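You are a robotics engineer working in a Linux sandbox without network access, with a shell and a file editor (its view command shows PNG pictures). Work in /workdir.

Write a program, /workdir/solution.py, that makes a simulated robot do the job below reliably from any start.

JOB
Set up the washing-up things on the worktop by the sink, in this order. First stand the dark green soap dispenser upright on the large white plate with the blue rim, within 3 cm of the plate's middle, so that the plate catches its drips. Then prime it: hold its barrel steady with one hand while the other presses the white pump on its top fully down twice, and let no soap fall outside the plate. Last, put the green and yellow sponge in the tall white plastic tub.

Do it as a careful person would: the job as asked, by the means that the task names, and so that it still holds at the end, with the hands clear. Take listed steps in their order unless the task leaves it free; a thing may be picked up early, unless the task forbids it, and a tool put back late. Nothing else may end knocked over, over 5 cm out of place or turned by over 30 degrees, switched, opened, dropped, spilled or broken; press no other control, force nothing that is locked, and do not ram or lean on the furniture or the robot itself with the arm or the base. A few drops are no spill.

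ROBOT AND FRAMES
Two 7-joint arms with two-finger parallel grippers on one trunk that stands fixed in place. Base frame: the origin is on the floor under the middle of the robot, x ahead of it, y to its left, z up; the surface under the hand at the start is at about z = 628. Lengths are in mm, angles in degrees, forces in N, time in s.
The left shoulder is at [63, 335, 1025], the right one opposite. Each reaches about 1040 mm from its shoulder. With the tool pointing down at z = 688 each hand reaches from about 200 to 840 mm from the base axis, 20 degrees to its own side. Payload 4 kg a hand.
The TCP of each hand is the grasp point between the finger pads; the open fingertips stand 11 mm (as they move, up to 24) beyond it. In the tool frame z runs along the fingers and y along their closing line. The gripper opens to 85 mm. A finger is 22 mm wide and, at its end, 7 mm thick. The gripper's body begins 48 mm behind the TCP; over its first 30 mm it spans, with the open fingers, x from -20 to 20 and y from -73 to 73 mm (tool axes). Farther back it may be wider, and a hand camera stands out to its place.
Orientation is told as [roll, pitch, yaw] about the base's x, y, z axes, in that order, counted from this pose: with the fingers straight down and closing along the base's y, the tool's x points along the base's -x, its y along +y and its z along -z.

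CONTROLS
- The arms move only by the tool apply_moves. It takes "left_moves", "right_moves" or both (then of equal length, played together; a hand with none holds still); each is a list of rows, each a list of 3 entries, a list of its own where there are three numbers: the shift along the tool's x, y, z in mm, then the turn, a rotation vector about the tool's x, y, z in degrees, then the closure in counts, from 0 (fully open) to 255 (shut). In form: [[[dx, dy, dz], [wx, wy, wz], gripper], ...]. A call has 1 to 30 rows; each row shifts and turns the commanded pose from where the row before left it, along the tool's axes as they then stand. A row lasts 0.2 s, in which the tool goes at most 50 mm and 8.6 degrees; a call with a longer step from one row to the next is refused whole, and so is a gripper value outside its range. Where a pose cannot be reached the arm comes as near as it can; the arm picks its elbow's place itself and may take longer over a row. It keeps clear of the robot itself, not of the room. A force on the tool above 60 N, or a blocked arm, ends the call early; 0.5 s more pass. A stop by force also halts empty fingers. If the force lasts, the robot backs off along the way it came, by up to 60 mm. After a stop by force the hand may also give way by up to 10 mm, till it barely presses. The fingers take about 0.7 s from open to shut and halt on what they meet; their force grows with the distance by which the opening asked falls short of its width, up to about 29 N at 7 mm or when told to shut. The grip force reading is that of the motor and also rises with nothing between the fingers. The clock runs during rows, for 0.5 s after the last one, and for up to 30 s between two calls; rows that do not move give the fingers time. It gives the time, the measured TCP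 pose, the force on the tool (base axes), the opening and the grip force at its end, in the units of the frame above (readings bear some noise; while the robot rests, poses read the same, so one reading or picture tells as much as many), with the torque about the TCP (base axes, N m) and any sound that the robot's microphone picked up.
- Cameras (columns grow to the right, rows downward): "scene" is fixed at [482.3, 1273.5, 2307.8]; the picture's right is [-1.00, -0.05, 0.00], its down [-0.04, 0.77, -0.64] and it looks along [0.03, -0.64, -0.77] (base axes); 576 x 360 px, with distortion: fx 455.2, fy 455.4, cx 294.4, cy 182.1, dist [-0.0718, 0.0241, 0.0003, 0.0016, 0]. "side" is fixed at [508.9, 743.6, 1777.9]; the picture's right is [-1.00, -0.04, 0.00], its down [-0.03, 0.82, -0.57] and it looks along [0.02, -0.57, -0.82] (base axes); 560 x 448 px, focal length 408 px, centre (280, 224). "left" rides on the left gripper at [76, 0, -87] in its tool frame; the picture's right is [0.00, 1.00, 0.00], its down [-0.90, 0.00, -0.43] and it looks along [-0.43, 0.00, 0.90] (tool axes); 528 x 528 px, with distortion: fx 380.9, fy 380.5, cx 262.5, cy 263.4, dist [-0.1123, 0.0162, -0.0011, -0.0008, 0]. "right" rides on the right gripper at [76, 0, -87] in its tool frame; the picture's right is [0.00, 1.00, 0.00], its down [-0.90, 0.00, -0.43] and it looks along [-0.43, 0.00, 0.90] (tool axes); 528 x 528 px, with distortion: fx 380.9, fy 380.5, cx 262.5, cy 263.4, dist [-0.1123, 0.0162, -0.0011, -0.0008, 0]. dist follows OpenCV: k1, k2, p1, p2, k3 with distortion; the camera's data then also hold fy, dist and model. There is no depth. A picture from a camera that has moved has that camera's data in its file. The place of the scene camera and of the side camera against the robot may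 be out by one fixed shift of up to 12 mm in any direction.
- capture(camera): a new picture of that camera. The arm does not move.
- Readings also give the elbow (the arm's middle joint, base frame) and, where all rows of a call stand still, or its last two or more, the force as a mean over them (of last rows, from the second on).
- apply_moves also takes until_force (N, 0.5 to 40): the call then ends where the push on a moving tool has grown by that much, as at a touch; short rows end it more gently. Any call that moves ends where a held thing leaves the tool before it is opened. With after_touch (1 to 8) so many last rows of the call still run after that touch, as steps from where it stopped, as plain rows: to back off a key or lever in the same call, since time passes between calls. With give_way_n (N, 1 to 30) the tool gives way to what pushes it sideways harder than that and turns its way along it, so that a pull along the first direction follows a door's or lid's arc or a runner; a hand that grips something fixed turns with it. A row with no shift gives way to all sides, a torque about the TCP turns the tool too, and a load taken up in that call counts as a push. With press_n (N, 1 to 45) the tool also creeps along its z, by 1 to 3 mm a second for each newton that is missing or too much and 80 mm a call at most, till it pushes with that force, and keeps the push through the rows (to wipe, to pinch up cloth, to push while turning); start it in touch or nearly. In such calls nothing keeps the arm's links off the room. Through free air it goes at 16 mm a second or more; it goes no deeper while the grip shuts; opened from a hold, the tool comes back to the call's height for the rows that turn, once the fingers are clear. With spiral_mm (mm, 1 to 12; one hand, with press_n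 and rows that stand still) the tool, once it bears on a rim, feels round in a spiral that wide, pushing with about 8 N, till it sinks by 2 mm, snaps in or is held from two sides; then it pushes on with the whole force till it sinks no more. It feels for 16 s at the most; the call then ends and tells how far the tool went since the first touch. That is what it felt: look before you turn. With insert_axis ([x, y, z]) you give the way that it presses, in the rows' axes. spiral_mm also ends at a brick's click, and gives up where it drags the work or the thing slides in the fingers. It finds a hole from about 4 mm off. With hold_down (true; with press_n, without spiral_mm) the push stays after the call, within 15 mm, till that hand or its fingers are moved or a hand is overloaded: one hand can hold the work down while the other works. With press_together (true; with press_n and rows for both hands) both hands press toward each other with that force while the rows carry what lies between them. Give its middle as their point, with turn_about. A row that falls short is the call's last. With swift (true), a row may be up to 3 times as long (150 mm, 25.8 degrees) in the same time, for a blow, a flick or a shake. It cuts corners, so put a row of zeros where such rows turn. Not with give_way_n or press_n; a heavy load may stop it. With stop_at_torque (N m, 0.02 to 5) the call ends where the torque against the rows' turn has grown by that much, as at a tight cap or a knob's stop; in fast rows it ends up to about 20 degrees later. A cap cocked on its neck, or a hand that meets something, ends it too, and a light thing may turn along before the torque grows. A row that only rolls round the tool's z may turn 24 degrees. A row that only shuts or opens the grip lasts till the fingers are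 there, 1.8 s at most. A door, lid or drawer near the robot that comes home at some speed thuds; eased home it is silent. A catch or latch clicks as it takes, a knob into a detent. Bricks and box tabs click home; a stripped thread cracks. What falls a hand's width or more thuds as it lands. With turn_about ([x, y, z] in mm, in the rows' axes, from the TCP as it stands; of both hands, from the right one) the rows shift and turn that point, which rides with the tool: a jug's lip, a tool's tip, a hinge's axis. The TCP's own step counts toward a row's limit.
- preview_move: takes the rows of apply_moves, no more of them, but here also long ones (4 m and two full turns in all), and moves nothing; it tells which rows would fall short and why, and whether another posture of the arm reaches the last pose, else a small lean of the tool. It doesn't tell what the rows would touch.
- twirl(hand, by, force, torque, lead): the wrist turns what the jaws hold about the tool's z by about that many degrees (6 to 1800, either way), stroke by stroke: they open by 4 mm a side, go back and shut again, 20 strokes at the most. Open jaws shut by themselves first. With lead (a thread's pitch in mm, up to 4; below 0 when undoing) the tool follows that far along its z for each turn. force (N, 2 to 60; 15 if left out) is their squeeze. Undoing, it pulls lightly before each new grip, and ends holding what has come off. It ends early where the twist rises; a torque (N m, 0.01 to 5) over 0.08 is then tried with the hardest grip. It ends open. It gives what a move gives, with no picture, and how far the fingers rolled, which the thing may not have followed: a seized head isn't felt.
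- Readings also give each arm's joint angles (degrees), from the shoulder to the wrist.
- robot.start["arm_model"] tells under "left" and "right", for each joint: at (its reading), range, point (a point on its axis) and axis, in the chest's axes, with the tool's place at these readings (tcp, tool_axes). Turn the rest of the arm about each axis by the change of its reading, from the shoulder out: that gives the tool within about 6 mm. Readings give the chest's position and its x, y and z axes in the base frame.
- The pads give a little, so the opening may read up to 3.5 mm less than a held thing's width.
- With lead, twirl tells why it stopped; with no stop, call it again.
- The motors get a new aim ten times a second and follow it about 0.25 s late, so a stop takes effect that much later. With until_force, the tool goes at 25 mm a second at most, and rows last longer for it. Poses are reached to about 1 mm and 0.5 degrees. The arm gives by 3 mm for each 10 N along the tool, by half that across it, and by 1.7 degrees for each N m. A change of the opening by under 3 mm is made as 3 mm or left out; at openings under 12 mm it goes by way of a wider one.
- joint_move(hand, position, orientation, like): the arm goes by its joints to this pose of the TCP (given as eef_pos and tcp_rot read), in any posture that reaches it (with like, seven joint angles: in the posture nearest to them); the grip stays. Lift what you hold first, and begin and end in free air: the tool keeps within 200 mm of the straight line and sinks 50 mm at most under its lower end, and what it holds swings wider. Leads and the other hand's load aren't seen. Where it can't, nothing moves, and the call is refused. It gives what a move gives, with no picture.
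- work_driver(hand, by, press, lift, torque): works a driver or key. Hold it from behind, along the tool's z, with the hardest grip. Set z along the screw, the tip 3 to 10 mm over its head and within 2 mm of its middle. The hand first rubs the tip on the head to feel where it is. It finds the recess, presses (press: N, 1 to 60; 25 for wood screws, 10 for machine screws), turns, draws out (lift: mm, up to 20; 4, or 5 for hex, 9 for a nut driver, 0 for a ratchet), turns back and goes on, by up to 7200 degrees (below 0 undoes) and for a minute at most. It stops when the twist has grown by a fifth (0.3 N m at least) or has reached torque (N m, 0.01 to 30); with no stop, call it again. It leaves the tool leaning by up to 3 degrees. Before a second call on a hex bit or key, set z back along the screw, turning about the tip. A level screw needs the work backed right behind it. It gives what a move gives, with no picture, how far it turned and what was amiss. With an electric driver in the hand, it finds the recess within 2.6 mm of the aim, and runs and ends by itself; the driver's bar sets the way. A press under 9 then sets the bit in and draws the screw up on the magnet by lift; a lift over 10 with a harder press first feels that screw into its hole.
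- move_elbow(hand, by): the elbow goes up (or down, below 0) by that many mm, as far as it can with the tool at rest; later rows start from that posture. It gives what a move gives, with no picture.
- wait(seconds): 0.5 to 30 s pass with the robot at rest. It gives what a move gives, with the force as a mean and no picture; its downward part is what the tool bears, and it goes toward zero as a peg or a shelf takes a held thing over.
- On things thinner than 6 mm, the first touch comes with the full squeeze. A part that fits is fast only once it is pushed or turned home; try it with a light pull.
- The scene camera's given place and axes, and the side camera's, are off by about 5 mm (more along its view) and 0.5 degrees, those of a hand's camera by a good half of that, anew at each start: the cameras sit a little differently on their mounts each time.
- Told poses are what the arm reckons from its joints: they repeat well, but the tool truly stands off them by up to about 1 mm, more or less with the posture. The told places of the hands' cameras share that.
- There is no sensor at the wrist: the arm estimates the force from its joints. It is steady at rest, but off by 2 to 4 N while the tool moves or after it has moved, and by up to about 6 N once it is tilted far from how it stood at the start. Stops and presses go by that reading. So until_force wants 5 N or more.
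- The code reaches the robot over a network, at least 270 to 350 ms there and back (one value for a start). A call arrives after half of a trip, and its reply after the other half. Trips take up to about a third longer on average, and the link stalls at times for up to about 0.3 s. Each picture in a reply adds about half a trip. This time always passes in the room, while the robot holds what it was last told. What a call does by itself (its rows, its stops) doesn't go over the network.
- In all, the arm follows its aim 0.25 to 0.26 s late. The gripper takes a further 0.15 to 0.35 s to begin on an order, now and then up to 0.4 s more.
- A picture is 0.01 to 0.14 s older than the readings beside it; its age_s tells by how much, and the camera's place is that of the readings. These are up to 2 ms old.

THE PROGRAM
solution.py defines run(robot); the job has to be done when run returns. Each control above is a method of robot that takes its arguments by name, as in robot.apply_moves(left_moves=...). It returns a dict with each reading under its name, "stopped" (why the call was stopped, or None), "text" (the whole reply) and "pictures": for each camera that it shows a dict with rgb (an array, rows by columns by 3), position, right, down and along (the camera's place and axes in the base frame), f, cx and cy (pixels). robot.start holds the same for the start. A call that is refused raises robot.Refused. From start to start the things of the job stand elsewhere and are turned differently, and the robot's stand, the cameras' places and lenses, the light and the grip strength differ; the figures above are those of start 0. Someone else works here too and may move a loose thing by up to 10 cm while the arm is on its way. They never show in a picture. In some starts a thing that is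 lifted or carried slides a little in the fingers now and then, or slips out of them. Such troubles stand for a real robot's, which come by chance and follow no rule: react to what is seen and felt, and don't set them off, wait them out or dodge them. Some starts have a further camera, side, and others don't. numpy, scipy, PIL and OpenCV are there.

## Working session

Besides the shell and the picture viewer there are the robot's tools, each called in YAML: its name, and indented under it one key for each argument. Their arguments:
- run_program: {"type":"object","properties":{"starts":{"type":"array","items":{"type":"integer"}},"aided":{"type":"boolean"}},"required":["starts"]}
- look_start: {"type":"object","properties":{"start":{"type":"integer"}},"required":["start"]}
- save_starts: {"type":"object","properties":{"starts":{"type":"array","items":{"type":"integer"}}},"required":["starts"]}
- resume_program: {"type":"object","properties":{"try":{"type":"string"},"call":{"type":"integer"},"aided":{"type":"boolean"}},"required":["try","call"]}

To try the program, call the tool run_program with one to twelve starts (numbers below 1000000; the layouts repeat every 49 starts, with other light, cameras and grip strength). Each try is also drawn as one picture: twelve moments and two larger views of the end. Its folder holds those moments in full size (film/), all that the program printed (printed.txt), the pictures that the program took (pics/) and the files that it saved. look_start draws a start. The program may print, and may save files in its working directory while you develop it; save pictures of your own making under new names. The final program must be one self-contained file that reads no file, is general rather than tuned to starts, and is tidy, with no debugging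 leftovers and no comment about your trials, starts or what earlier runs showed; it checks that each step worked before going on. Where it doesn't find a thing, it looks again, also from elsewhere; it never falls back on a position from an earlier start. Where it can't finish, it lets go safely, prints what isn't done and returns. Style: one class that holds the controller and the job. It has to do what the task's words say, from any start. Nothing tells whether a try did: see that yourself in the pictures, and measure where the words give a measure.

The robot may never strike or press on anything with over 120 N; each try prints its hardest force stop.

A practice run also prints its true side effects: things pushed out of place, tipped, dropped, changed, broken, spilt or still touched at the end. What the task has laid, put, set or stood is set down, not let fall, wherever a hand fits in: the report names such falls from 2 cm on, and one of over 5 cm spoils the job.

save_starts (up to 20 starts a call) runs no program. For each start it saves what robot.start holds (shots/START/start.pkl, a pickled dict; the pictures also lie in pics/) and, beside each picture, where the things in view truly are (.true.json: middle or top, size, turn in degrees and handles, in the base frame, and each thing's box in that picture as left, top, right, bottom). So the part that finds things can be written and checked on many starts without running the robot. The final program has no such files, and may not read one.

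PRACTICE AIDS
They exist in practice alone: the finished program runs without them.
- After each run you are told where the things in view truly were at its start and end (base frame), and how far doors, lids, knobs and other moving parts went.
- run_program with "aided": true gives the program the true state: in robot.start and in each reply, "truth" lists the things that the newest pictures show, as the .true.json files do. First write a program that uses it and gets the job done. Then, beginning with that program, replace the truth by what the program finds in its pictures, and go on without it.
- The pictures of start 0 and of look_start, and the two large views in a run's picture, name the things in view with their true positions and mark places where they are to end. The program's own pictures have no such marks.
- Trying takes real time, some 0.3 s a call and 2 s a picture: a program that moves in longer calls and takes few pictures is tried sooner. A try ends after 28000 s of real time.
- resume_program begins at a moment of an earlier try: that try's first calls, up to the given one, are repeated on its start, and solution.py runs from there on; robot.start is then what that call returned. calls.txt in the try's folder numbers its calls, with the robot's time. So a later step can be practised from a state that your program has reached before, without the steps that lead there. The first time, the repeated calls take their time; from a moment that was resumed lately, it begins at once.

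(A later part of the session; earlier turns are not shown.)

```bash
cd /workdir; cat src/50_job.py
```

```text
    # ------------------------------------------------------------------ looking around

    def survey(self):
        """Finds the worktop's corner and everything that stands on the worktop."""
        unmoved = HANDS if self.state is self.robot.start else ()
        views = [self.view(hand, self.state["pictures"][hand]) for hand in unmoved]
        for y in (130, -30, 290):
            self.go_to("left", np.array([[430.0, y, WORKTOP + 380, 0, 28]]), 0)
            views.append(self.look("left"))
            if self.find_corner(views):
                break
        else:
            raise Setback("the worktop's edges were not found")
        ahead, rise = self.choices((0, -30, 30, 60), (0, 20, 40))
        for hand, pose in LOOKOUTS:
            poses = np.tile(np.add(pose, (*self.corner, WORKTOP, 0, 0)), (len(rise), 1))
            self.go_to(hand, self.shifted(poses, ahead, 0, rise), np.abs(ahead) + rise)
            views.append(self.look(hand))
        self.find_corner(views)
        names = "plate", "dispenser", "tub", "sponge", "glass", "bowl"
        missing = [name for name in names if not self.find(name, views)]
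        for view in self.search() if missing else ():
            views.append(view)
            missing = [name for name in missing if not self.find(name, views)]
            if not missing:
                break
        self.find_clutter(views)

    def look_at(self, hand, point, slant=15.0, distance=330.0):
        """A view of a point, from about this far and this far off the vertical."""
        heading = np.degrees(np.arctan2(*(point - self.arms[hand]["point"][1])[1::-1]))
        turn, tilt, farther = self.choices(range(-90, 91, 15), (0, 12, -12, 25), (0, -40, 40, 90))
        poses = np.stack([*np.broadcast_arrays(*point, heading + turn), slant + tilt + 15], -1)
        axes, (ahead, down) = self.axes(poses), (np.sin(np.radians(slant + tilt)), np.cos(np.radians(slant + tilt)))
        poses = self.shifted(poses, -(distance + farther) * ahead, 0, (distance + farther) * down)
        poses[:, :3] -= axes @ CAMERA
        self.go_to(hand, poses, 0.4 * np.abs(turn) + 2 * np.abs(tilt) + 0.4 * np.abs(farther))
        return self.look(hand)

    def search(self):
        """Views of the worktop and the sink's ledge from further places, one by one."""
        for hand, spot, slant in SEARCH:
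            try:
                if hand not in self.held:
                    yield self.look_at(hand, np.add((*spot, 50), (*self.corner, WORKTOP)), slant, 380)
            except Setback:
                continue

    def locate(self, name, hand, **how):
        """Finds a thing afresh: where it was last seen, and failing that anywhere by the sink."""
        if name in self.things:
            point = self.things[name]["place"] + (0, 0, 60 * (name in ("dispenser", "tub")))
            if self.find(name, [self.look_at(hand, point, **how)]):
                return
        views = []
        for view in self.search():
            views.append(view)
            if self.find(name, views):
                return
        raise Setback(f"the {name} was not found")

    def still_there(self, name, hand, within=12):
        """Measures a thing's place again from where a hand is and tells whether it is about where it was."""
        before = self.things[name]["place"]
        return self.find(name, [self.look(hand)]) and np.linalg.norm(self.things[name]["place"] - before) < within

    # ------------------------------------------------------------------ holding

    def take_hold(self, hand, name, asked, expected):
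        """Closes the fingers on a thing and checks by their opening and force that they have it."""
        self.set_gap(hand, asked)
        (place, axes), thing = self.tool(hand), self.things[name]
        self.held[hand] = {"name": name, "gap": expected, "checked": self.gap(hand), "rest": self.pose(hand),
                           "offset": (thing["place"] - place) @ axes, "turn": axes.T @ thing["axes"],
                           "slip": np.zeros(3)}
        if abs(self.gap(hand) - expected) > (9 if name == "sponge" else 5) or not self.holds(hand):
            del self.held[hand]
            raise Setback(f"the {hand} hand missed the {name}")

    def holds(self, hand):
        return self.gap(hand) > self.held[hand]["gap"] - 12 and self.state[f"{hand}_grip_force"] > 1.5

    def has_shifted(self, hand):
        """Whether the fingers' opening has changed since the hold was last checked."""
        return abs(self.gap(hand) - self.held[hand]["checked"]) > 0.15

    def in_hand(self, hand, slip):
        """Where a held thing is, after a slip along the tool's x and z and about its y."""
        hold, (place, axes) = self.held[hand], self.tool(hand)
        turn = axes @ Rotation.from_euler("y", slip[2], degrees=True).as_matrix()
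        return {"place": place + axes @ (slip[0], 0, slip[1]) + turn @ hold["offset"], "axes": turn @ hold["turn"]}

    def check_hold(self, hand):
        """Makes sure that a hand still has what it took, and sees how that has slid. Tells whether it sits well."""
        hold, down = self.held[hand], -self.tool(hand)[1][2, [0, 2]]
        if not self.holds(hand):
            raise Setback(f"the {hold['name']} has slipped out of the {hand} hand")
        score, slip = self.fit([self.look(hand)], lambda *slip: self.parts(hold["name"], self.in_hand(hand, slip))[:5],
                               [hold["slip"] + (*down * drop, 0) for drop in range(0, 36, 5)], (4, 4, 5))
        if score > 0.5 and np.linalg.norm(slip[:2]) < WORST_SLIDE + 10:
            hold["slip"] = slip
        elif hold["name"] == "dispenser" and self.has_shifted(hand):
            hold["slip"] = np.array([*down * WORST_SLIDE, 0])
        hold["checked"], self.things[hold["name"]] = self.gap(hand), self.in_hand(hand, hold["slip"])
        return self.slid(hand) < SLIDE_ROOM and self.gap(hand) > hold["gap"] - 2.5

    def slid(self, hand):
        return np.linalg.norm(self.held[hand]["slip"][:2])

    def hang(self, hand):
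        """How far a held thing reaches down below the TCP."""
        name = self.held[hand]["name"]
        return self.pose(hand)[2] - min(points[:, 2].min() for points, _ in self.parts(name, self.things[name]))

    def let_go(self, hand, gap=OPEN):
        self.held.pop(hand, None)
        self.set_gap(hand, gap)

    def set_down(self, hand, floor):
        """Lowers a held thing till it is twice felt to stand on a floor, or has surely reached it."""
        goal, height = self.pose(hand), np.inf
        doubt = self.slid(hand) + 5 if self.held[hand]["name"] == "dispenser" else self.slid(hand) / 2
        goal[2] = floor + self.hang(hand) - doubt
        while self.slide(hand, goal, pace=2.5, until_force=6) and self.pose(hand)[2] < height - 1:
            height = self.pose(hand)[2]

    def find_dropped(self, hand):
        """Opens a hand that has lost its load and sees whether the dispenser has landed between the fingers."""
        name, place = self.held[hand]["name"], self.pose(hand)[:2]
        self.let_go(hand)
        if name == "dispenser":
            seeds = place + self.choices(*[np.arange(-70, 71, 10)] * 2).T
            score, best = self.fit_dispenser([self.look(hand, close=True)], self.standing, seeds, (2, 2))
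            if score > 0.3:
                self.things[name] = self.standing(*best)

    def put_down(self, hand):
        """Sets down what a hand holds: on the spot if it is nearly down already, else where it was taken from or,
        for the upright dispenser, on a free place nearer by.
        """
        if hand not in self.held:
            return
        if not self.holds(hand):
            self.find_dropped(hand)
            return
        hold, pose = self.held[hand], self.pose(hand)
        goal = self.shifted(hold["rest"], up=14 + self.slid(hand))
        away = np.linalg.norm((goal - pose)[:2])
        nearly_down = pose[2] - self.hang(hand) < WORKTOP + PLATE_HEIGHT - 7 and np.min(pose[:2] - self.corner) > 35
        try:
            if away > 10 and not nearly_down:
                if hold["name"] == "dispenser" and not self.fallen():
                    way = self.standing_place(hand, "dispenser", pose, 0, OPEN)[2]
                    if way is not None and np.linalg.norm((way[0] - pose)[:2]) < away + 100:
                        goal = way[0]
                self.carry(hand, goal)
        finally:
            self.set_down(hand, WORKTOP)

    def grip_from_above(self, hand, name, way, posture, width, asked):
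        """Takes a hand to the start of a way down, aims it afresh, closes it on a thing and lifts that a little."""
        self.travel(hand, posture)
        before = self.things[name]
        if not self.still_there(name, hand):
            raise Setback(f"the {name} is no longer where it was")
        way = way[:2] + (*(self.things[name]["place"] - before["place"]), 0, 0)
        self.set_gap(hand, min(width + 20, OPEN))
        self.slide(hand, way[0] + 0.2 * (way[1] - way[0]), way[1], pace=10)
        self.take_hold(hand, name, asked, asked or width)
        self.slide(hand, self.shifted(self.pose(hand), up=25), pace=8)
        self.check_hold(hand)

    def standing_place(self, hand, name, grip, tip, gap, after=None):
        """The best way to stand a thing on a free spot and draw back, once the hand at this grip has leant by tip."""
        place = self.things[name]["place"]
        ahead, aside, turn = self.choices(*[np.arange(-200, 201, 40)] * 2, np.arange(-180, 181, 20))
        height, lean = WORKTOP + (SPONGE[0] / 2 if name == "sponge" else 0), grip[4] + tip
        poses = np.stack(np.broadcast_arrays(place[0] + ahead, place[1] + aside, height, grip[3] + turn, lean), -1)
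        room = self.obstacles(hand, [name, "worktop", "bags"])
        columns = np.stack(np.broadcast_arrays(*poses.T[:2, :, None], WORKTOP + np.array([20, 80, 140, 200]), 38), -1)
        free, inward = self.clearance(columns, room), (poses[:, :2] - self.corner).min(1)
        cost = 0.25 * np.hypot(ahead, aside) + 0.2 * np.abs(turn)
        cost += 2 * np.maximum(42 - free, 0) + 2 * np.maximum(90 - inward, 0)
        cost += 5 * self.overreach("right", poses) * (name == "dispenser")
        cost[(free < 7) | (inward < 50) | (poses[:, 1] - self.corner[1] > WORK_AREA[1][1] - 50)] = np.inf
        poses[:, :3] -= self.axes(poses) @ ((place - grip[:3]) @ self.axes(grip))
        corners = np.stack([self.shifted(poses, up=25), poses, self.shifted(poses, -60 * np.sign(lean), 0, 20)], 1)
        return self.choose(hand, corners, self.hand_balls(gap), room, cost, 20, 5, after)

    def stand_up(self, name, grips, width, asked):
        """Stands a lying thing on its end, on a free spot of the worktop.

        Each of the grips on offer is a hand, a stack of poses, their costs and the lean that stands the thing up.
        """
        plans, gap = [], min(width + 20, OPEN)
        for hand, poses, costs, tip in grips:
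            corners = np.stack([self.shifted(poses, up=75), poses], 1)
            room = self.obstacles(hand, [name, "worktop", "bags"])
            cost, posture, way = self.choose(hand, corners, self.hand_balls(gap), room, costs, 10, -3)
            if cost < np.inf:
                cost += self.standing_place(hand, name, way[1], tip, gap, (way[0], posture))[0]
                plans.append((cost, hand, tip, way, posture))
        _, hand, tip, way, posture = self.cheapest(plans, f"no way to stand the {name} up")
        self.grip_from_above(hand, name, way, posture, width, asked)
        plan = self.standing_place(hand, name, self.pose(hand), tip, gap)
        way = self.cheapest([plan], f"no place to stand the {name}")[2]
        self.carry(hand, way[0])
        self.check_hold(hand)
        self.set_down(hand, WORKTOP)
        self.let_go(hand, gap)
        self.slide(hand, way[2], pace=10)
        self.set_gap(hand, OPEN)

    # ------------------------------------------------------------------ the dispenser

    def nozzle(self):
        return np.degrees(np.arctan2(*self.things["dispenser"]["axes"][1::-1, 0]))

    def barrel_grip(self, foot, grip, room, cost_of, after=None):
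        """The best way for the right hand in from the side to a barrel: cost, first posture and poses.

        cost_of rates the hand's heading and how far it stops short of the barrel's axis.
        """
        heading, short = self.choices(np.arange(-90, 121, 3), (0, 3, 6, 9, 14, 19, 24))
        poses = self.shifted(np.stack(np.broadcast_arrays(*foot[:2], foot[2] + grip[1], heading, grip[0]), -1), -short)
        corners = np.stack([self.shifted(poses, -STAND_OFF), poses, self.shifted(poses, up=12)], 1)
        cost = cost_of(heading, short) + grip[2]
        return self.choose("right", corners, self.hand_balls(OPEN), room, cost, 12, -2, after)

    @staticmethod
    def shallow(short):
        """The cost of gripping short of the barrel's axis, from where it is easily squeezed out of the fingers."""
        return np.where(short < 10, 8 * short ** 2, np.inf)

    def pump_room(self, *without):
        """The right hand's obstacles, with only the pump left of the dispenser."""
        room = self.obstacles("right", ["dispenser", "bags", *without])
        room["posts"] += self.posts_of("dispenser")[2:]
        return room

    def grip_over_plate(self, grip, after=None):
        """The best side grip at the plate's middle."""
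        return self.barrel_grip(self.ground(*self.things["plate"]["place"][:2]), grip,
                                self.obstacles("right", ["dispenser", "bags", "arm"]),
                                lambda heading, short: 0.2 * np.abs(heading - 40) + short ** 2, after)

    def grip_barrel(self, way, posture):
        """Takes the right hand to the start of a way in, aims it afresh at the dark barrel and shuts it on that."""
        self.travel("right", posture)
        before, view, across = self.things["dispenser"], self.look("right"), self.level(way[0, 3] + 90)
        score, spot = self.fit([view], lambda x, y: self.parts("dispenser", self.standing(x, y))[:3],
                               [before["place"][:2]], (6, 6))
        if score < 0.5 or np.linalg.norm(spot - before["place"][:2]) > 12:
            self.find("dispenser", [view])
            raise Setback("the dispenser is no longer where it was")
        shift = across * ((spot - before["place"][:2]) @ across[:2])
        self.things["dispenser"] = {**before, "place": before["place"] + shift}
        way = way[:2] + (*shift, 0, 0)
        self.slide("right", self.shifted(way[0], 10), way[1], pace=10)
        self.take_hold("right", "dispenser", 0, 73.5)

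    def watch_plate(self):
        """Looks down on the plate with the left hand and notes whether the dispenser stands in its middle."""
        for _ in range(2):
            before = self.things.get("plate")
            self.locate("plate", "left", slant=0, distance=440)
            if before and np.linalg.norm(self.things["plate"]["place"] - before["place"]) < 20:
< truncated lines 269-311 >
            self.slide("right", *ramp[::-1], pace=5)
            return False
        return True

    def fallen(self):
        return "dispenser" in self.things and self.things["dispenser"]["axes"][2, 2] < 0.7

    def right_dispenser(self):
        """Stands the fallen dispenser up again, with whichever hand can."""
        self.on_plate = False
        self.locate("dispenser", "left")
        if not self.fallen():
            return
        self.park("left")
        foot, axis = self.things["dispenser"]["place"], self.things["dispenser"]["axes"][:, 2]
        along, pitch = np.degrees(np.arctan2(*axis[1::-1])), np.degrees(np.arcsin(axis[2]))
        grips, (height, short) = [], self.choices((54, 62, 70, 78), (0, 5))
        for hand, (lean, tip) in itertools.product(HANDS, FALLEN_GRIPS):
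            heading, slope = self.wrap(along + 90 - tip), np.sign(tip) * pitch
            poses = np.stack(np.broadcast_arrays(*(foot + np.outer(height, axis)).T, heading, lean + slope), -1)
            poses[:, :3] -= self.axes(poses)[..., 2] * (short[:, None] + max(abs(lean) - 20, 0) / 4)
            grips.append((hand, poses, 2 * (height - 54) + abs(lean + 20) + self.shallow(short), tip - slope))
        self.stand_up("dispenser", grips, 73.5, 0)

    def stand_dispenser(self):
        """Carries the dispenser to the middle of the plate and sets it down."""
        def cost_of(heading, short):
            return 0.3 * np.abs(heading - 15) + self.shallow(short)

        if self.watch_plate():
            return
        if self.fetched or "dispenser" not in self.things:
            self.locate("dispenser", "right", slant=52, distance=320)
            if self.fallen():
                raise Setback("the dispenser has fallen over")
            self.watch_plate()
        self.fetched = True
        plans = []
        for grip in BARREL_GRIPS:
            cost, posture, way = self.barrel_grip(self.things["dispenser"]["place"], grip, self.pump_room(), cost_of)
            if cost < np.inf:
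                plans.append((cost + self.grip_over_plate(grip, (way[0], posture))[0], grip, way, posture))
        _, grip, way, posture = self.cheapest(plans, "no way to take the dispenser to the plate")
        self.grip_barrel(way, posture)
        self.lift_dispenser()
        if not any(self.lower_onto_plate(grip) for _ in range(10)):
            raise Setback("the dispenser could not be lowered onto the plate")
        self.let_go("right")
        self.slide("right", self.shifted(self.pose("right"), -STAND_OFF, 0, 7), pace=12)
        self.check_plate()

    def turn_dispenser(self, wanted):
        """Takes the dispenser by its head with the left hand and turns its nozzle toward a heading."""
        head, owed = self.things["dispenser"]["place"] + (0, 0, HEAD[1][1]), self.wrap(wanted - self.nozzle())
        askew, lean, turn = self.choices(np.add.outer((0, 180), (-24, 0, 24)).ravel(), (0, 15, 30),
                                         np.add.outer((0, -360 * np.sign(owed)), np.arange(-90, 91, 15)).ravel() + owed)
        poses = np.stack(np.broadcast_arrays(*head, self.wrap(self.nozzle() + askew), lean), -1)
        poses[:, :3] -= self.axes(poses)[..., 2] * 14 + (0, 0, 5)
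        corners = np.stack([self.shifted(poses, up=45), poses, self.shifted(poses, up=6, turn=turn),
                            self.shifted(poses, up=45, turn=turn)], 1)
        left = np.abs(self.wrap(owed - turn))
        cost = np.where((left < abs(owed) - 10) & (np.abs(turn) < 200), 1.5 * np.maximum(left - 15, 0), np.inf)
        cost += 0.2 * np.abs(turn) + 0.5 * lean + 0.4 * np.abs(self.wrap(2 * askew))
        room = self.obstacles("left", ["dispenser", "bags"])
        plan = self.choose("left", corners, self.hand_balls(55), room, cost, 15, 4)
        _, posture, way = self.cheapest([plan], "no way to turn the dispenser")
        self.travel("left", posture)
        self.set_gap("left", 55)
        self.slide("left", way[1], pace=8)
        self.take_hold("left", "dispenser", 0, 28.5)
        self.slide("left", self.shifted(way[1], up=7), pace=2)
        self.slide("left", way[2])
        self.slide("left", self.shifted(way[2], up=-6.5), pace=2)
        self.let_go("left", 55)
        self.slide("left", way[3], pace=10)
        self.set_gap("left", OPEN)

    def hold_barrel(self):
        """Grips the barrel with the right hand so that the nozzle points away from that hand."""
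        def misfit(heading):
            return np.maximum(np.abs(self.wrap(heading - self.nozzle())) - 45, 0)

        def cost_of(heading, short):
            return 0.2 * np.abs(heading - 40) + np.minimum(2 * misfit(heading), 60) + self.shallow(short)

        for _ in range(5):
            foot, room = self.things["dispenser"]["place"], self.pump_room("arm")
            plans = [self.barrel_grip(foot, grip, room, cost_of) for grip in BARREL_GRIPS[:3]]
            _, posture, way = self.cheapest(plans, "no way to hold the barrel")
            if misfit(way[1, 3]) <= 15:
                self.grip_barrel(way, posture)
                return
            self.turn_dispenser(way[1, 3])
            self.check_plate()
        raise Setback("the nozzle could not be turned away from the holding hand")

    def press_pump(self):
        """One stroke of the pump from 15 mm over it: down in steps till it yields no more, and up again."""
        top, rest = self.tool("left")[0][2] - 15, self.state["left_wrist_force"][2]
        sunk, travel, bottomed = 15 + STROKE - 4, 0.0, False
        self.nudge("left", -sunk, 2.5)
        while not bottomed and sunk < 70 and self.state["left_wrist_force"][2] - rest < 50:
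            self.nudge("left", -3, 3)
            sunk, before, travel = sunk + 3, travel, top - self.tool("left")[0][2]
            bottomed = travel > STROKE - 3 and travel - before < 0.4
        self.nudge("left", sunk, 5)
        self.call("wait", seconds=1.5)
        if travel < STROKE - 3 or travel > STROKE + 6:
            raise Setback("the pump did not go down to its stop")
        self.strokes += 1
        print(f"Stroke {self.strokes}: the pump went down by {travel:.1f} mm, to its stop.")

    def prime(self):
        """Holds the barrel with the right hand and presses the pump with the left one's shut fingers."""
        if self.setbacks:
            self.check_plate()
        self.hold_barrel()
        self.set_gap("left", 0)
        heading, lean = self.choices(np.arange(-180, 180, 15), (0, 10, 20, 30))
        head = self.things["dispenser"]["place"] + (0, 0, HEAD[1][1])
        poses = np.stack(np.broadcast_arrays(*head, heading, lean), -1)
        axes = self.axes(poses)
        poses[:, :3] += 8 * (lean > 0)[:, None] * axes[..., 0] - self.fingertip(0) * axes[..., 2]
        room = self.obstacles("left", ["dispenser", "bags"])
        room["balls"] = room["balls"][np.linalg.norm(room["balls"][:, :2] - head[:2], axis=1) > 66]
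        corners = np.stack([self.shifted(poses, up=45), self.shifted(poses, up=-STROKE - 8)], 1)
        plan = self.choose("left", corners, self.hand_balls(0), room, 1.5 * lean + 0.1 * np.abs(heading), 20, 3)
        _, posture, way = self.cheapest([plan], "no way to reach the pump")
        self.travel("left", posture)
        self.slide("left", self.shifted(way[0], up=-30), pace=8)
        while self.strokes < 2:
            if not self.holds("right"):
                raise Setback("the right hand has lost the barrel")
            self.press_pump()
        self.call("wait", seconds=2)
        self.slide("left", way[0], pace=10)
        self.let_go("right")
        self.slide("right", self.shifted(self.pose("right"), -STAND_OFF), pace=12)
        self.set_gap("left", OPEN)
        self.check_plate()

    # ------------------------------------------------------------------ the sponge

    def stand_sponge(self):
        """Stands the lying sponge on its end, so that it can be taken by its thin side."""
        sponge, grips = self.things["sponge"], []
        width = SPONGE[1 + (abs(sponge["axes"][2, 1]) > 0.5)]
        along = np.degrees(np.arctan2(*sponge["axes"][1::-1, 0]))
        for heading, (lean, tip) in itertools.product(self.wrap(along + np.array([0, 180])), SPONGE_GRIPS):
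            tips = np.stack(np.broadcast_arrays(*sponge["place"] - (0, 0, 5), heading, np.full(3, lean)), -1)
            poses = self.shifted(tips, np.sign(tip) * np.array([10, 0, 20]), 0, 10 * abs(np.sin(np.radians(lean))) - 6)
            poses[:, :3] -= self.axes(poses)[..., 2] * self.fingertip(width - SQUEEZE)
            grips.append(("left", poses, np.array([0, 20, 20]), tip))
        self.stand_up("sponge", grips, width, width - SQUEEZE)

    def tub_entry(self, grip, after=None):
        """The best way down into the tub for the upright sponge, taken at this grip."""
        tub, lean, reach = self.things["tub"]["place"], grip[4], grip[2] - WORKTOP
        now = self.pose("left")[3] if after is None else after[0][3]
        turn, tilt, short, ahead = self.choices(np.arange(-240, 241, 15), (0, 15, 30), (3, 7, 11, 16, 22), (0, 5, 10))
        corners = []
        for height, share in ((TUB[1][1] + 14, 1), (TUB[1][1] - 50, 0.45), (TUB_FLOOR + short, 0)):
            angle = np.radians(tilt * share * np.sign(lean + 1))
            foot = np.stack(np.broadcast_arrays(*tub[:2], tub[2] + height, now + turn, lean + np.degrees(angle)), -1)
            corners.append(self.shifted(foot, ahead * np.sign(lean) + (14 - reach) * np.sin(angle), 0,
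                                        reach * np.cos(angle) + 30 * np.abs(np.sin(angle))))
        upright = self.axes(np.array([0, 0, 0, 0, lean])).T
        top = self.placed(np.array([(-22, 0, 14, 10), (22, 0, 14, 10.0)]), np.zeros(3), upright)
        shape, room = np.concatenate([self.hand_balls(SPONGE[2] + 3), top]), self.obstacles("left", ["sponge", "bags"])
        cost = tilt + 0.25 * short ** 2 + ahead + 0.15 * np.abs(turn)
        return self.choose("left", np.stack(corners, 1), shape, room, cost, 4, 1.5, after)

    def tub_has_stayed(self):
        """Whether the tub is still where it was. The held sponge hides much of it, so in doubt the other hand looks."""
        before = self.things["tub"]
        if not self.still_there("tub", "left", 8):
            self.things["tub"] = before
            self.locate("tub", "right", slant=50, distance=420)
            if np.linalg.norm(self.things["tub"]["place"] - before["place"]) > 8:
                return False
        self.things["tub"] = before
        return True

    def put_sponge_in_tub(self):
        """Takes the standing sponge by its thin side and lowers it to the tub's floor."""
        sponge, room, plans = self.things["sponge"], self.obstacles("left", ["sponge", "bags"]), []
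        across, shape = np.degrees(np.arctan2(*sponge["axes"][1::-1, 1])), self.hand_balls(SPONGE[2] + 20)
        for heading, lean in itertools.product(self.wrap(across + np.array([0, 180])), (0, 12, 22, 32, -12, -22, -32)):
            pose = np.array([*sponge["place"][:2], WORKTOP + SPONGE[0] + 5, heading, lean])
            corners = np.array([[self.shifted(pose, up=70), pose]])
            cost, posture, way = self.choose("left", corners, shape, room, 0.5 * abs(lean), 15, 3)
            if cost < np.inf:
                plans.append((cost + self.tub_entry(pose, (way[0], posture))[0], way, posture))
        _, grip, posture = self.cheapest(plans, "no way to take the sponge into the tub")
        self.grip_from_above("left", "sponge", grip, posture, SPONGE[2], SPONGE[2] - SQUEEZE)
        grip = self.pose("left")
        grip[2] = WORKTOP + self.hang("left")
        for _ in range(4):
            way = self.cheapest([self.tub_entry(grip)], "no way into the tub")[2]
            self.carry("left", way[0])
            self.check_hold("left")
            if self.tub_has_stayed():
                break
        else:
            raise Setback("the tub does not stay under the sponge")
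        self.slide("left", *way[:2], pace=8)
        self.slide("left", way[2], pace=4, until_force=7)
        self.let_go("left", SPONGE[2] + 3)
        self.slide("left", way[1], way[0], pace=10)
        self.back_off("left")
        self.set_gap("left", OPEN)

    def sponge_in_tub(self):
        """Whether the sponge was last at the tub and the left hand's last view shows it through the tub's mouth."""
        tub = self.things["tub"]["place"]
        mouth = tub + self.turned([(radius, TUB[1][1]) for radius in (12, 26, 37, 46)])
        return ("sponge" in self.things and np.linalg.norm((self.things["sponge"]["place"] - tub)[:2]) < TUB[1][0]
                and np.mean(self.sample(self.last_view["left"], "sponge", mouth) > 0.3) > 0.04)

    def stow_sponge(self):
        """Stands the sponge up and puts it in the tub, looking afresh before each step."""
        self.park("right")
        for _ in range(6):
            self.locate("tub", "left", slant=25, distance=380)
            if not self.sponge_in_tub():
                self.locate("sponge", "left")
            if self.sponge_in_tub():
                self.stowed = True
                return
            if abs(self.things["sponge"]["axes"][2, 0]) > 0.9:
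                self.put_sponge_in_tub()
            else:
                self.stand_sponge()
        raise Setback("the sponge did not get into the tub")

    # ------------------------------------------------------------------ the job

    def recover(self):
        """Sets down what the hands still hold and draws them back into free air."""
        for action, hand in itertools.product((self.put_down, self.let_go, self.back_off, self.park), HANDS):
            try:
                action(hand)
            except Setback as setback:
                print(f"Setback while clearing the hands: {setback}.")

    def run(self):
        while self.setbacks < MOST_SETBACKS:
            try:
                if self.clutter is None:
                    self.survey()
                if self.fallen():
                    self.right_dispenser()
                if not self.on_plate:
                    self.stand_dispenser()
                if self.strokes < 2:
                    self.prime()
                if not self.stowed:
                    self.stow_sponge()
                self.check_plate()
                print(f"Done: the primed dispenser stands {self.off_middle():.0f} mm from the plate's middle, "
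                      "and the sponge is in the tub.")
                return
            except Setback as setback:
                print(f"Setback: {setback}.")
                self.setbacks += 1
                self.recover()
        steps = {"the dispenser is not on the plate": self.on_plate, "the dispenser is not primed": self.strokes == 2,
                 "the sponge is not in the tub": self.stowed}
        undone = [words for words, done in steps.items() if not done] or ["the last check failed"]
        print(f"Not finished: {'; '.join(undone)}.")
```

```bash
cd /workdir; sed -n 262,315p src/50_job.py; echo ------; cat src/30_move.py
```

```text
    def watch_plate(self):
        """Looks down on the plate with the left hand and notes whether the dispenser stands in its middle."""
        for _ in range(2):
            before = self.things.get("plate")
            self.locate("plate", "left", slant=0, distance=440)
            if before and np.linalg.norm(self.things["plate"]["place"] - before["place"]) < 20:
                break
        found = self.find_on_plate(self.last_view["left"])
        if found:
            self.things["dispenser"] = found
        self.on_plate = bool(found) and self.off_middle() < 25
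        return self.on_plate

    def off_middle(self):
        return np.linalg.norm((self.things["dispenser"]["place"] - self.things["plate"]["place"])[:2])

    def check_plate(self):
        if not self.watch_plate():
            raise Setback("the dispenser does not stand in the plate's middle")

    def lift_dispenser(self):
        """Lifts the dispenser, drawing it out from under the lip of the window sill if need be."""
        rest = self.pose("right")
        rest[0] -= max(self.things["dispenser"]["place"][0] + BARREL[1][0] + 6 - self.corner[0] - SILL, 0)
        self.held["right"]["rest"] = rest
        self.slide("right", self.shifted(rest, up=4), self.shifted(rest, up=16), pace=4)

    def lower_onto_plate(self, grip):
        """Brings the held dispenser to the plate's middle, unless it slides or the plate moves meanwhile. Tells which.

        The arm cannot hover at the end of its reach, so to a far plate it comes down the plate's slope.
        """
        to_go = np.linalg.norm(self.pose("right")[:2] - self.things["plate"]["place"][:2])
        if not self.check_hold("right") and to_go > PLATE_RADIUS + 100:
            raise Setback("the dispenser has slid in the fingers and needs a new grip")
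        plan = self.grip_over_plate((grip[0], self.hang("right"), 0))
        rest = self.cheapest([plan], "the plate is out of the right hand's reach")[2][1]
        back, hover = self.overreach("right", rest), PLATE_HEIGHT - PLATE_FLOOR + 22
        ramp = [self.shifted(rest, -back, 0, hover)]
        if back:
            ramp += [self.shifted(rest, -back, 0, min(10 + back / 3, hover)), self.shifted(rest, up=7)]
        if not self.carry("right", ramp[0], heed=True) or not self.still_there("plate", "left"):
            return False
        self.check_hold("right")
        if back:
            rise = WORKTOP + PLATE_FLOOR + self.hang("right") - rest[2]
            self.slide("right", *self.shifted(ramp[1:], up=rise), pace=5)
        self.set_down("right", WORKTOP + PLATE_FLOOR)
        if not self.still_there("plate", "left"):
            self.slide("right", *ramp[::-1], pace=5)
            return False
        return True

------
    # ------------------------------------------------------------------ planning and moving

    def choose(self, hand, corners, shape, room, cost, wanted, least, after=None):
        """The best of candidate paths (a stack of lists of poses) for a hand whose shape is given as balls.

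        Gives its cost, the posture to begin it in and its poses. The cost is infinite if the arm can follow
        no path that has the least clearance. The paths that suit the hand best are tried first.
        """
        paths = self.spread(corners, 4)
        shoulder, wrist = self.arms[hand]["point"][[1, 5]]
        span = np.linalg.norm(paths[..., :3] - 309.5 * self.axes(paths)[..., 2] - shoulder, axis=-1)
        cost = cost + 0.5 * np.maximum(span.max(-1) - 690, 0)
        near = (span.max(-1) < np.linalg.norm(wrist - shoulder) - 2) & (span.min(-1) > 255) & (cost < np.inf)
        corners, paths, cost = corners[near], paths[near], cost[near]
        best = np.inf, None, None
        if near.any():
            balls = self.placed(shape, paths[..., :3], self.axes(paths))
            clear = self.clearance(balls, room).min(-1)
            cost = cost + 10 * np.maximum(wanted - clear, 0) ** 1.3 + 4 * self.bag_push(balls).max(-1)
            order = [index for index in np.argsort(cost) if clear[index] >= least][:400]
            for batch in (order[first:first + 50] for first in range(0, len(order), 50)):
                if cost[batch[0]] + 30 < best[0]:
                    postures, strain = self.strain(hand, corners[batch], room, after)
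                    best = min(best, *zip(cost[batch] + strain, postures, corners[batch]), key=lambda plan: plan[0])
        return best

    def strain(self, hand, corners, room, after):
        """For each path, the best posture to begin it in and how awkward that is for the arm.

        A hand that holds something has to get there in one sweep from where it is, or from after: a pose and a posture.
        """
        after = (self.pose(hand), self.joints(hand)) if hand in self.held else after
        swivel, flipped = np.zeros((2, 1)) if after else self.choices((-25, 0, 25, 50), (0, 1))
        first = np.repeat(corners[:, :1], len(swivel), 1)
        if after:
            lead = self.spread(np.stack(np.broadcast_arrays(after[0], first), -2), 16)
            begin = self.follow(hand, np.tile(after[1], (len(first), 1, 1)), lead)[0][..., -1, :]
        else:
            begin = self.posture(hand, first, swivel, flipped > 0)
        steps = max(4, int(np.abs(np.diff(corners[..., 3:], axis=1)).max(initial=0) / 12))
        postures, faults = self.follow(hand, begin, self.spread(corners, steps)[:, None])
        clear = self.clearance(self.arm_balls(hand, postures), room).min(-1)
        strain = (2 * np.maximum(20 - self.slack(hand, postures).min(-1), 0) + 0.1 * np.abs(swivel) + 15 * flipped
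                  + 0.1 * np.abs(postures[..., 0, [2, 4]]).sum(-1) + 2 * np.maximum(40 - clear, 0)
                  + 0.5 * np.abs(np.diff(postures, axis=-2)).max((-1, -2), initial=0))
        strain[(faults.max(-1) > 0) | (clear < 8)] = np.inf
        return postures[np.arange(len(corners)), strain.argmin(1), 0], strain.min(1)

    @staticmethod
    def cheapest(plans, complaint):
        """The best of plans that each begin with their cost."""
        best = min(plans, key=lambda plan: plan[0], default=(np.inf,))
        if best[0] == np.inf:
            raise Setback(complaint)
        return best

    def route(self, start, goal, scatter, judge):
        """The cheapest way found from start to goal, straight or by two corners.

        judge takes a stack of densely sampled ways and gives their costs and their faults.
        """
        straight = self.spread(np.array([start, goal]), 3)
        cost, fault = judge(self.spread(straight[None], 9))
        best, lowest, faulty = straight[[0, -1]], cost[0] + 200 * fault[0], fault[0]
        if lowest < 5:
            return best
        for attempt in range(4):
            middle, width = straight[1:3], np.array([scatter, scatter]) * (1 + attempt / 2)
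            for _ in range(9):
                ways = np.repeat(straight[None], 70, 0)
                ways[:, 1:3] = middle + width * self.random.normal(size=(70, *width.shape))
                cost, fault = judge(self.spread(ways, 9))
                lengths = np.linalg.norm(np.diff(ways, axis=1) / np.maximum(scatter, 1), axis=-1).sum(1)
                cost = cost + 200 * fault + 5 * lengths - 5 * np.linalg.norm((goal - start) / np.maximum(scatter, 1))
                order = np.argsort(cost)
                if cost[order[0]] < lowest:
                    best, lowest, faulty = ways[order[0]], cost[order[0]], fault[order[0]]
                middle, width = ways[order[:8], 1:3].mean(0), 0.4 * width + 0.6 * ways[order[:8], 1:3].std(0)
            if not faulty:
                return best
        raise Setback("no clear way for the arm")

    @staticmethod
    def crowding(clear, wanted):
        """Cost and fault of ways, from the clearance along them. A way's ends excuse what is next to them."""
        index = np.arange(clear.shape[-1])
        owed = np.minimum(clear[:, :1] + 3 * index, clear[:, -1:] + 3 * index[::-1]) - 2
        return (0.3 * np.maximum(np.minimum(owed, wanted) - clear, 0).sum(-1),
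                np.maximum(np.minimum(owed, 0.3 * wanted) - clear, 0).sum(-1))

    def call(self, control, **arguments):
        """Works one of the robot's controls, keeps track of what the hands hold and tells why it was stopped."""
        try:
            self.state = getattr(self.robot, control)(**arguments)
        except self.robot.Refused as refusal:
            raise Setback(f"{control} was refused: {refusal}") from None
        for hand, hold in self.held.items():
            self.things[hold["name"]] = self.in_hand(hand, hold["slip"])
        return self.state["stopped"]

    def travel(self, hand, goal):
        """Takes an empty hand through free air into a posture."""
        room, start = self.obstacles(hand), self.joints(hand)
        if np.abs(goal - start).max() < 1:
            return

        def judge(ways):
            cost, fault = self.crowding(self.clearance(self.body(hand, ways), room), 45)
            return cost, fault + np.maximum(-self.slack(hand, ways)[:, 1:], 0).sum(-1)

        way = self.route(start, goal, np.array([15, 15, 15, 15, 20, 20, 25.0]), judge)
        for leg in zip(way, way[1:]):
            for joints in self.spread(np.array(leg), int(np.abs(leg[1] - leg[0]).max() / 70) + 1)[1:]:
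                place, axes = self.forward(self.arms[hand], joints)[:2]
                angles = Rotation.from_matrix(axes @ np.diag([-1.0, 1, -1])).as_euler("xyz", degrees=True)
                stopped = self.call("joint_move", hand=hand, position=place.tolist(), orientation=angles.tolist(),
                                    like=joints.tolist())
                if stopped or np.linalg.norm(self.tool(hand)[0] - place) > 8:
                    raise Setback(f"the {hand} arm did not get through ({stopped})")

    def go_to(self, hand, poses, cost):
        """Takes an empty hand to the best of the poses that it can reach with room to spare."""
        plan = self.choose(hand, poses[:, None], self.hand_with_load(hand), self.obstacles(hand), cost, 30, 10)
        self.travel(hand, self.cheapest([plan], f"no free place for the {hand} hand")[1])

    def park(self, hand):
        """Takes an empty hand out of the other one's way."""
        aside, rise = self.choices((0, -60, 60), (0, 50))
        home = np.array([330, self.arms[hand]["point"][1, 1], WORKTOP + 320, 0, 45])
        self.go_to(hand, self.shifted(np.tile(home, (len(rise), 1)), 0, aside, rise), np.abs(aside) + rise)

    def counts(self, hand):
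        return int(np.clip(round(np.interp(self.asked_gap[hand], (0, 24.8, 52, OPEN), (255, 180, 100, 0))), 0, 255))

    def rows(self, hand, path):
        """The rows that take a tool from where it is through poses."""
        (place, axes), rows = self.tool(hand), []
        for pose, turned in zip(path, self.axes(path)):
            turn = Rotation.from_matrix(axes.T @ turned).as_rotvec(degrees=True)
            rows.append([((pose[:3] - place) @ axes).tolist(), turn.tolist(), self.counts(hand)])
            place, axes = pose[:3], turned
        return {f"{hand}_moves": rows}

    def slide(self, hand, *corners, pace=20.0, heed=False, **options):
        """Moves a tool in straight legs, pace mm a row. Tells whether that ended early: at an until_force touch or,
        with heed, because the fingers' opening shows that what they hold has shifted.

        A stretched arm lags, so it is given time to catch up, and what is then left of the way is asked for once more.
        """
        way = np.array([self.pose(hand), *corners])
        way[1:, 3] += 360 * np.round((way[0, 3] - way[1, 3]) / 360)
        path = []
        for leg in zip(way, way[1:]):
            change = leg[1] - leg[0]
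            steps = int(max(np.linalg.norm(change[:3]) / pace, np.abs(change[3:]).sum() / 4)) + 1
            path.extend(self.spread(np.array(leg), steps)[1:])
        for part in [*np.array_split(path, np.ceil(len(path) / (6 if heed else 15))), way[-1:]]:
            stopped = self.call("apply_moves", **self.rows(hand, part), **options)
            if stopped and "as much as was asked" in stopped:
                return True
            if not stopped and np.linalg.norm(self.tool(hand)[0] - part[-1, :3]) > 4:
                self.call("wait", seconds=2)
            place, axes = self.tool(hand)
            miss = np.linalg.norm(place - part[-1, :3])
            if stopped or miss > 22 or np.trace(axes.T @ self.axes(part[-1])) < 2.99:
                raise Setback(f"the {hand} hand did not get through ({stopped or 'it fell short'})")
            if heed and self.has_shifted(hand):
                return True
            if miss < 3 and np.allclose(part[-1], way[-1]):
                break
        return False

    def nudge(self, hand, rise, pace):
        """Moves a tool's aim up or down, whatever holds the tool back."""
        steps = int(np.ceil(abs(rise) / pace))
        row = [(self.tool(hand)[1][2] * rise / steps).tolist(), [0, 0, 0], self.counts(hand)]
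        stopped = self.call("apply_moves", **{f"{hand}_moves": [row] * steps})
        if stopped:
            raise Setback(f"the {hand} hand was stopped ({stopped})")

    def set_gap(self, hand, gap):
        """Drives the fingers to an opening and gives the opening that they stop at."""
        self.asked_gap[hand] = gap
        self.call("apply_moves", **{f"{hand}_moves": [[[0, 0, 0], [0, 0, 0], self.counts(hand)]]})
        return self.gap(hand)

    def rate_ways(self, hand, ways):
        """For ways that begin where the hand is: the clearance from the room and from the bags, and their faults."""
        room = self.obstacles(hand, without=["bags"])
        postures, faults = self.follow(hand, np.tile(self.joints(hand), (len(ways), 1)), ways)
        balls = np.concatenate([self.placed(self.hand_with_load(hand), ways[..., :3], self.axes(ways)),
                                self.arm_balls(hand, postures)], -2)
        return self.clearance(balls, room), self.clearance(balls, {"posts": self.bags}), faults[:, 1:].sum(-1)

    def overreach(self, hand, pose):
        """How far poses lie beyond the reach of a loaded arm."""
        return np.maximum(np.linalg.norm(pose[..., :2] - self.arms[hand]["point"][1, :2], axis=-1) - LOADED_REACH, 0)

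    def carry(self, hand, goal, heed=False):
        """Takes a held thing to a pose, low and where a fall would do the least harm. Tells whether it got there."""
        start, basin = self.pose(hand), self.corner + np.array(BASIN)
        loose = {"posts": self.obstacles(hand, ["plate", "sponge", "bags"])["posts"]}

        def judge(ways):
            clear, spare, faults = self.rate_ways(hand, ways)
            cost, fault = np.add(self.crowding(clear, 22), self.crowding(spare, 30))
            steps = np.linalg.norm(np.diff(ways[..., :3], axis=1), axis=-1)
            exposed = np.all((ways[..., :2] > basin[0]) & (ways[..., :2] < basin[1]), -1)
            exposed |= ways[..., 0] < self.corner[0] + 30
            landed = ways[..., None, :4] * (1, 1, 0, 0) + (0, 0, WORKTOP + 20, BARREL[1][0])
            risk = 0.1 * exposed + 0.003 * np.clip(35 - self.clearance(landed, loose), 0, 70)
            risk += 0.001 * np.maximum(ways[..., 2] - max(start[2], goal[2]), 0)
            return cost + self.overreach(hand, ways).sum(-1) + (steps * risk[:, 1:]).sum(-1), fault + faults

        way = self.route(start, goal, np.array([70, 70, 25, 20, 4.0]), judge)
        return not self.slide(hand, *way, pace=16, heed=heed)

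    def back_off(self, hand):
        """Draws an empty hand straight out of wherever it is, after a step sideways if it would catch otherwise."""
        dodge, ahead, aside, up = self.choices((0, -12, 12, -24, 24), (0, -40, -80, -120), (-30, 0, 30),
                                               (0, 25, 70, 120))
        start = np.tile(self.pose(hand), (len(up), 1))
        corners = np.stack([start, self.shifted(start, 0, dodge), self.shifted(start, ahead, dodge + aside, up)], 1)
        ways = self.spread(corners, 16)
        clear, spare, faults = self.rate_ways(hand, ways)
        if clear[0, 0] < 20 or spare[0, 0] < 8:
            steps = np.linalg.norm(np.diff(ways[..., :3], axis=1), axis=-1)
            cost = 10 * np.maximum(np.minimum(clear[:, 0], 10) - clear.min(1), 0) + 100 * faults
            cost += (steps * (0.02 + 0.03 * np.maximum(8 - clear[:, 1:], 0))).sum(1) + 0.05 * np.abs([dodge, aside]).sum(0)
            cost -= np.minimum(clear[:, -1], 30) + np.minimum(spare[:, -1], 8)
            self.slide(hand, *corners[cost.argmin(), 1:], pace=10)
```

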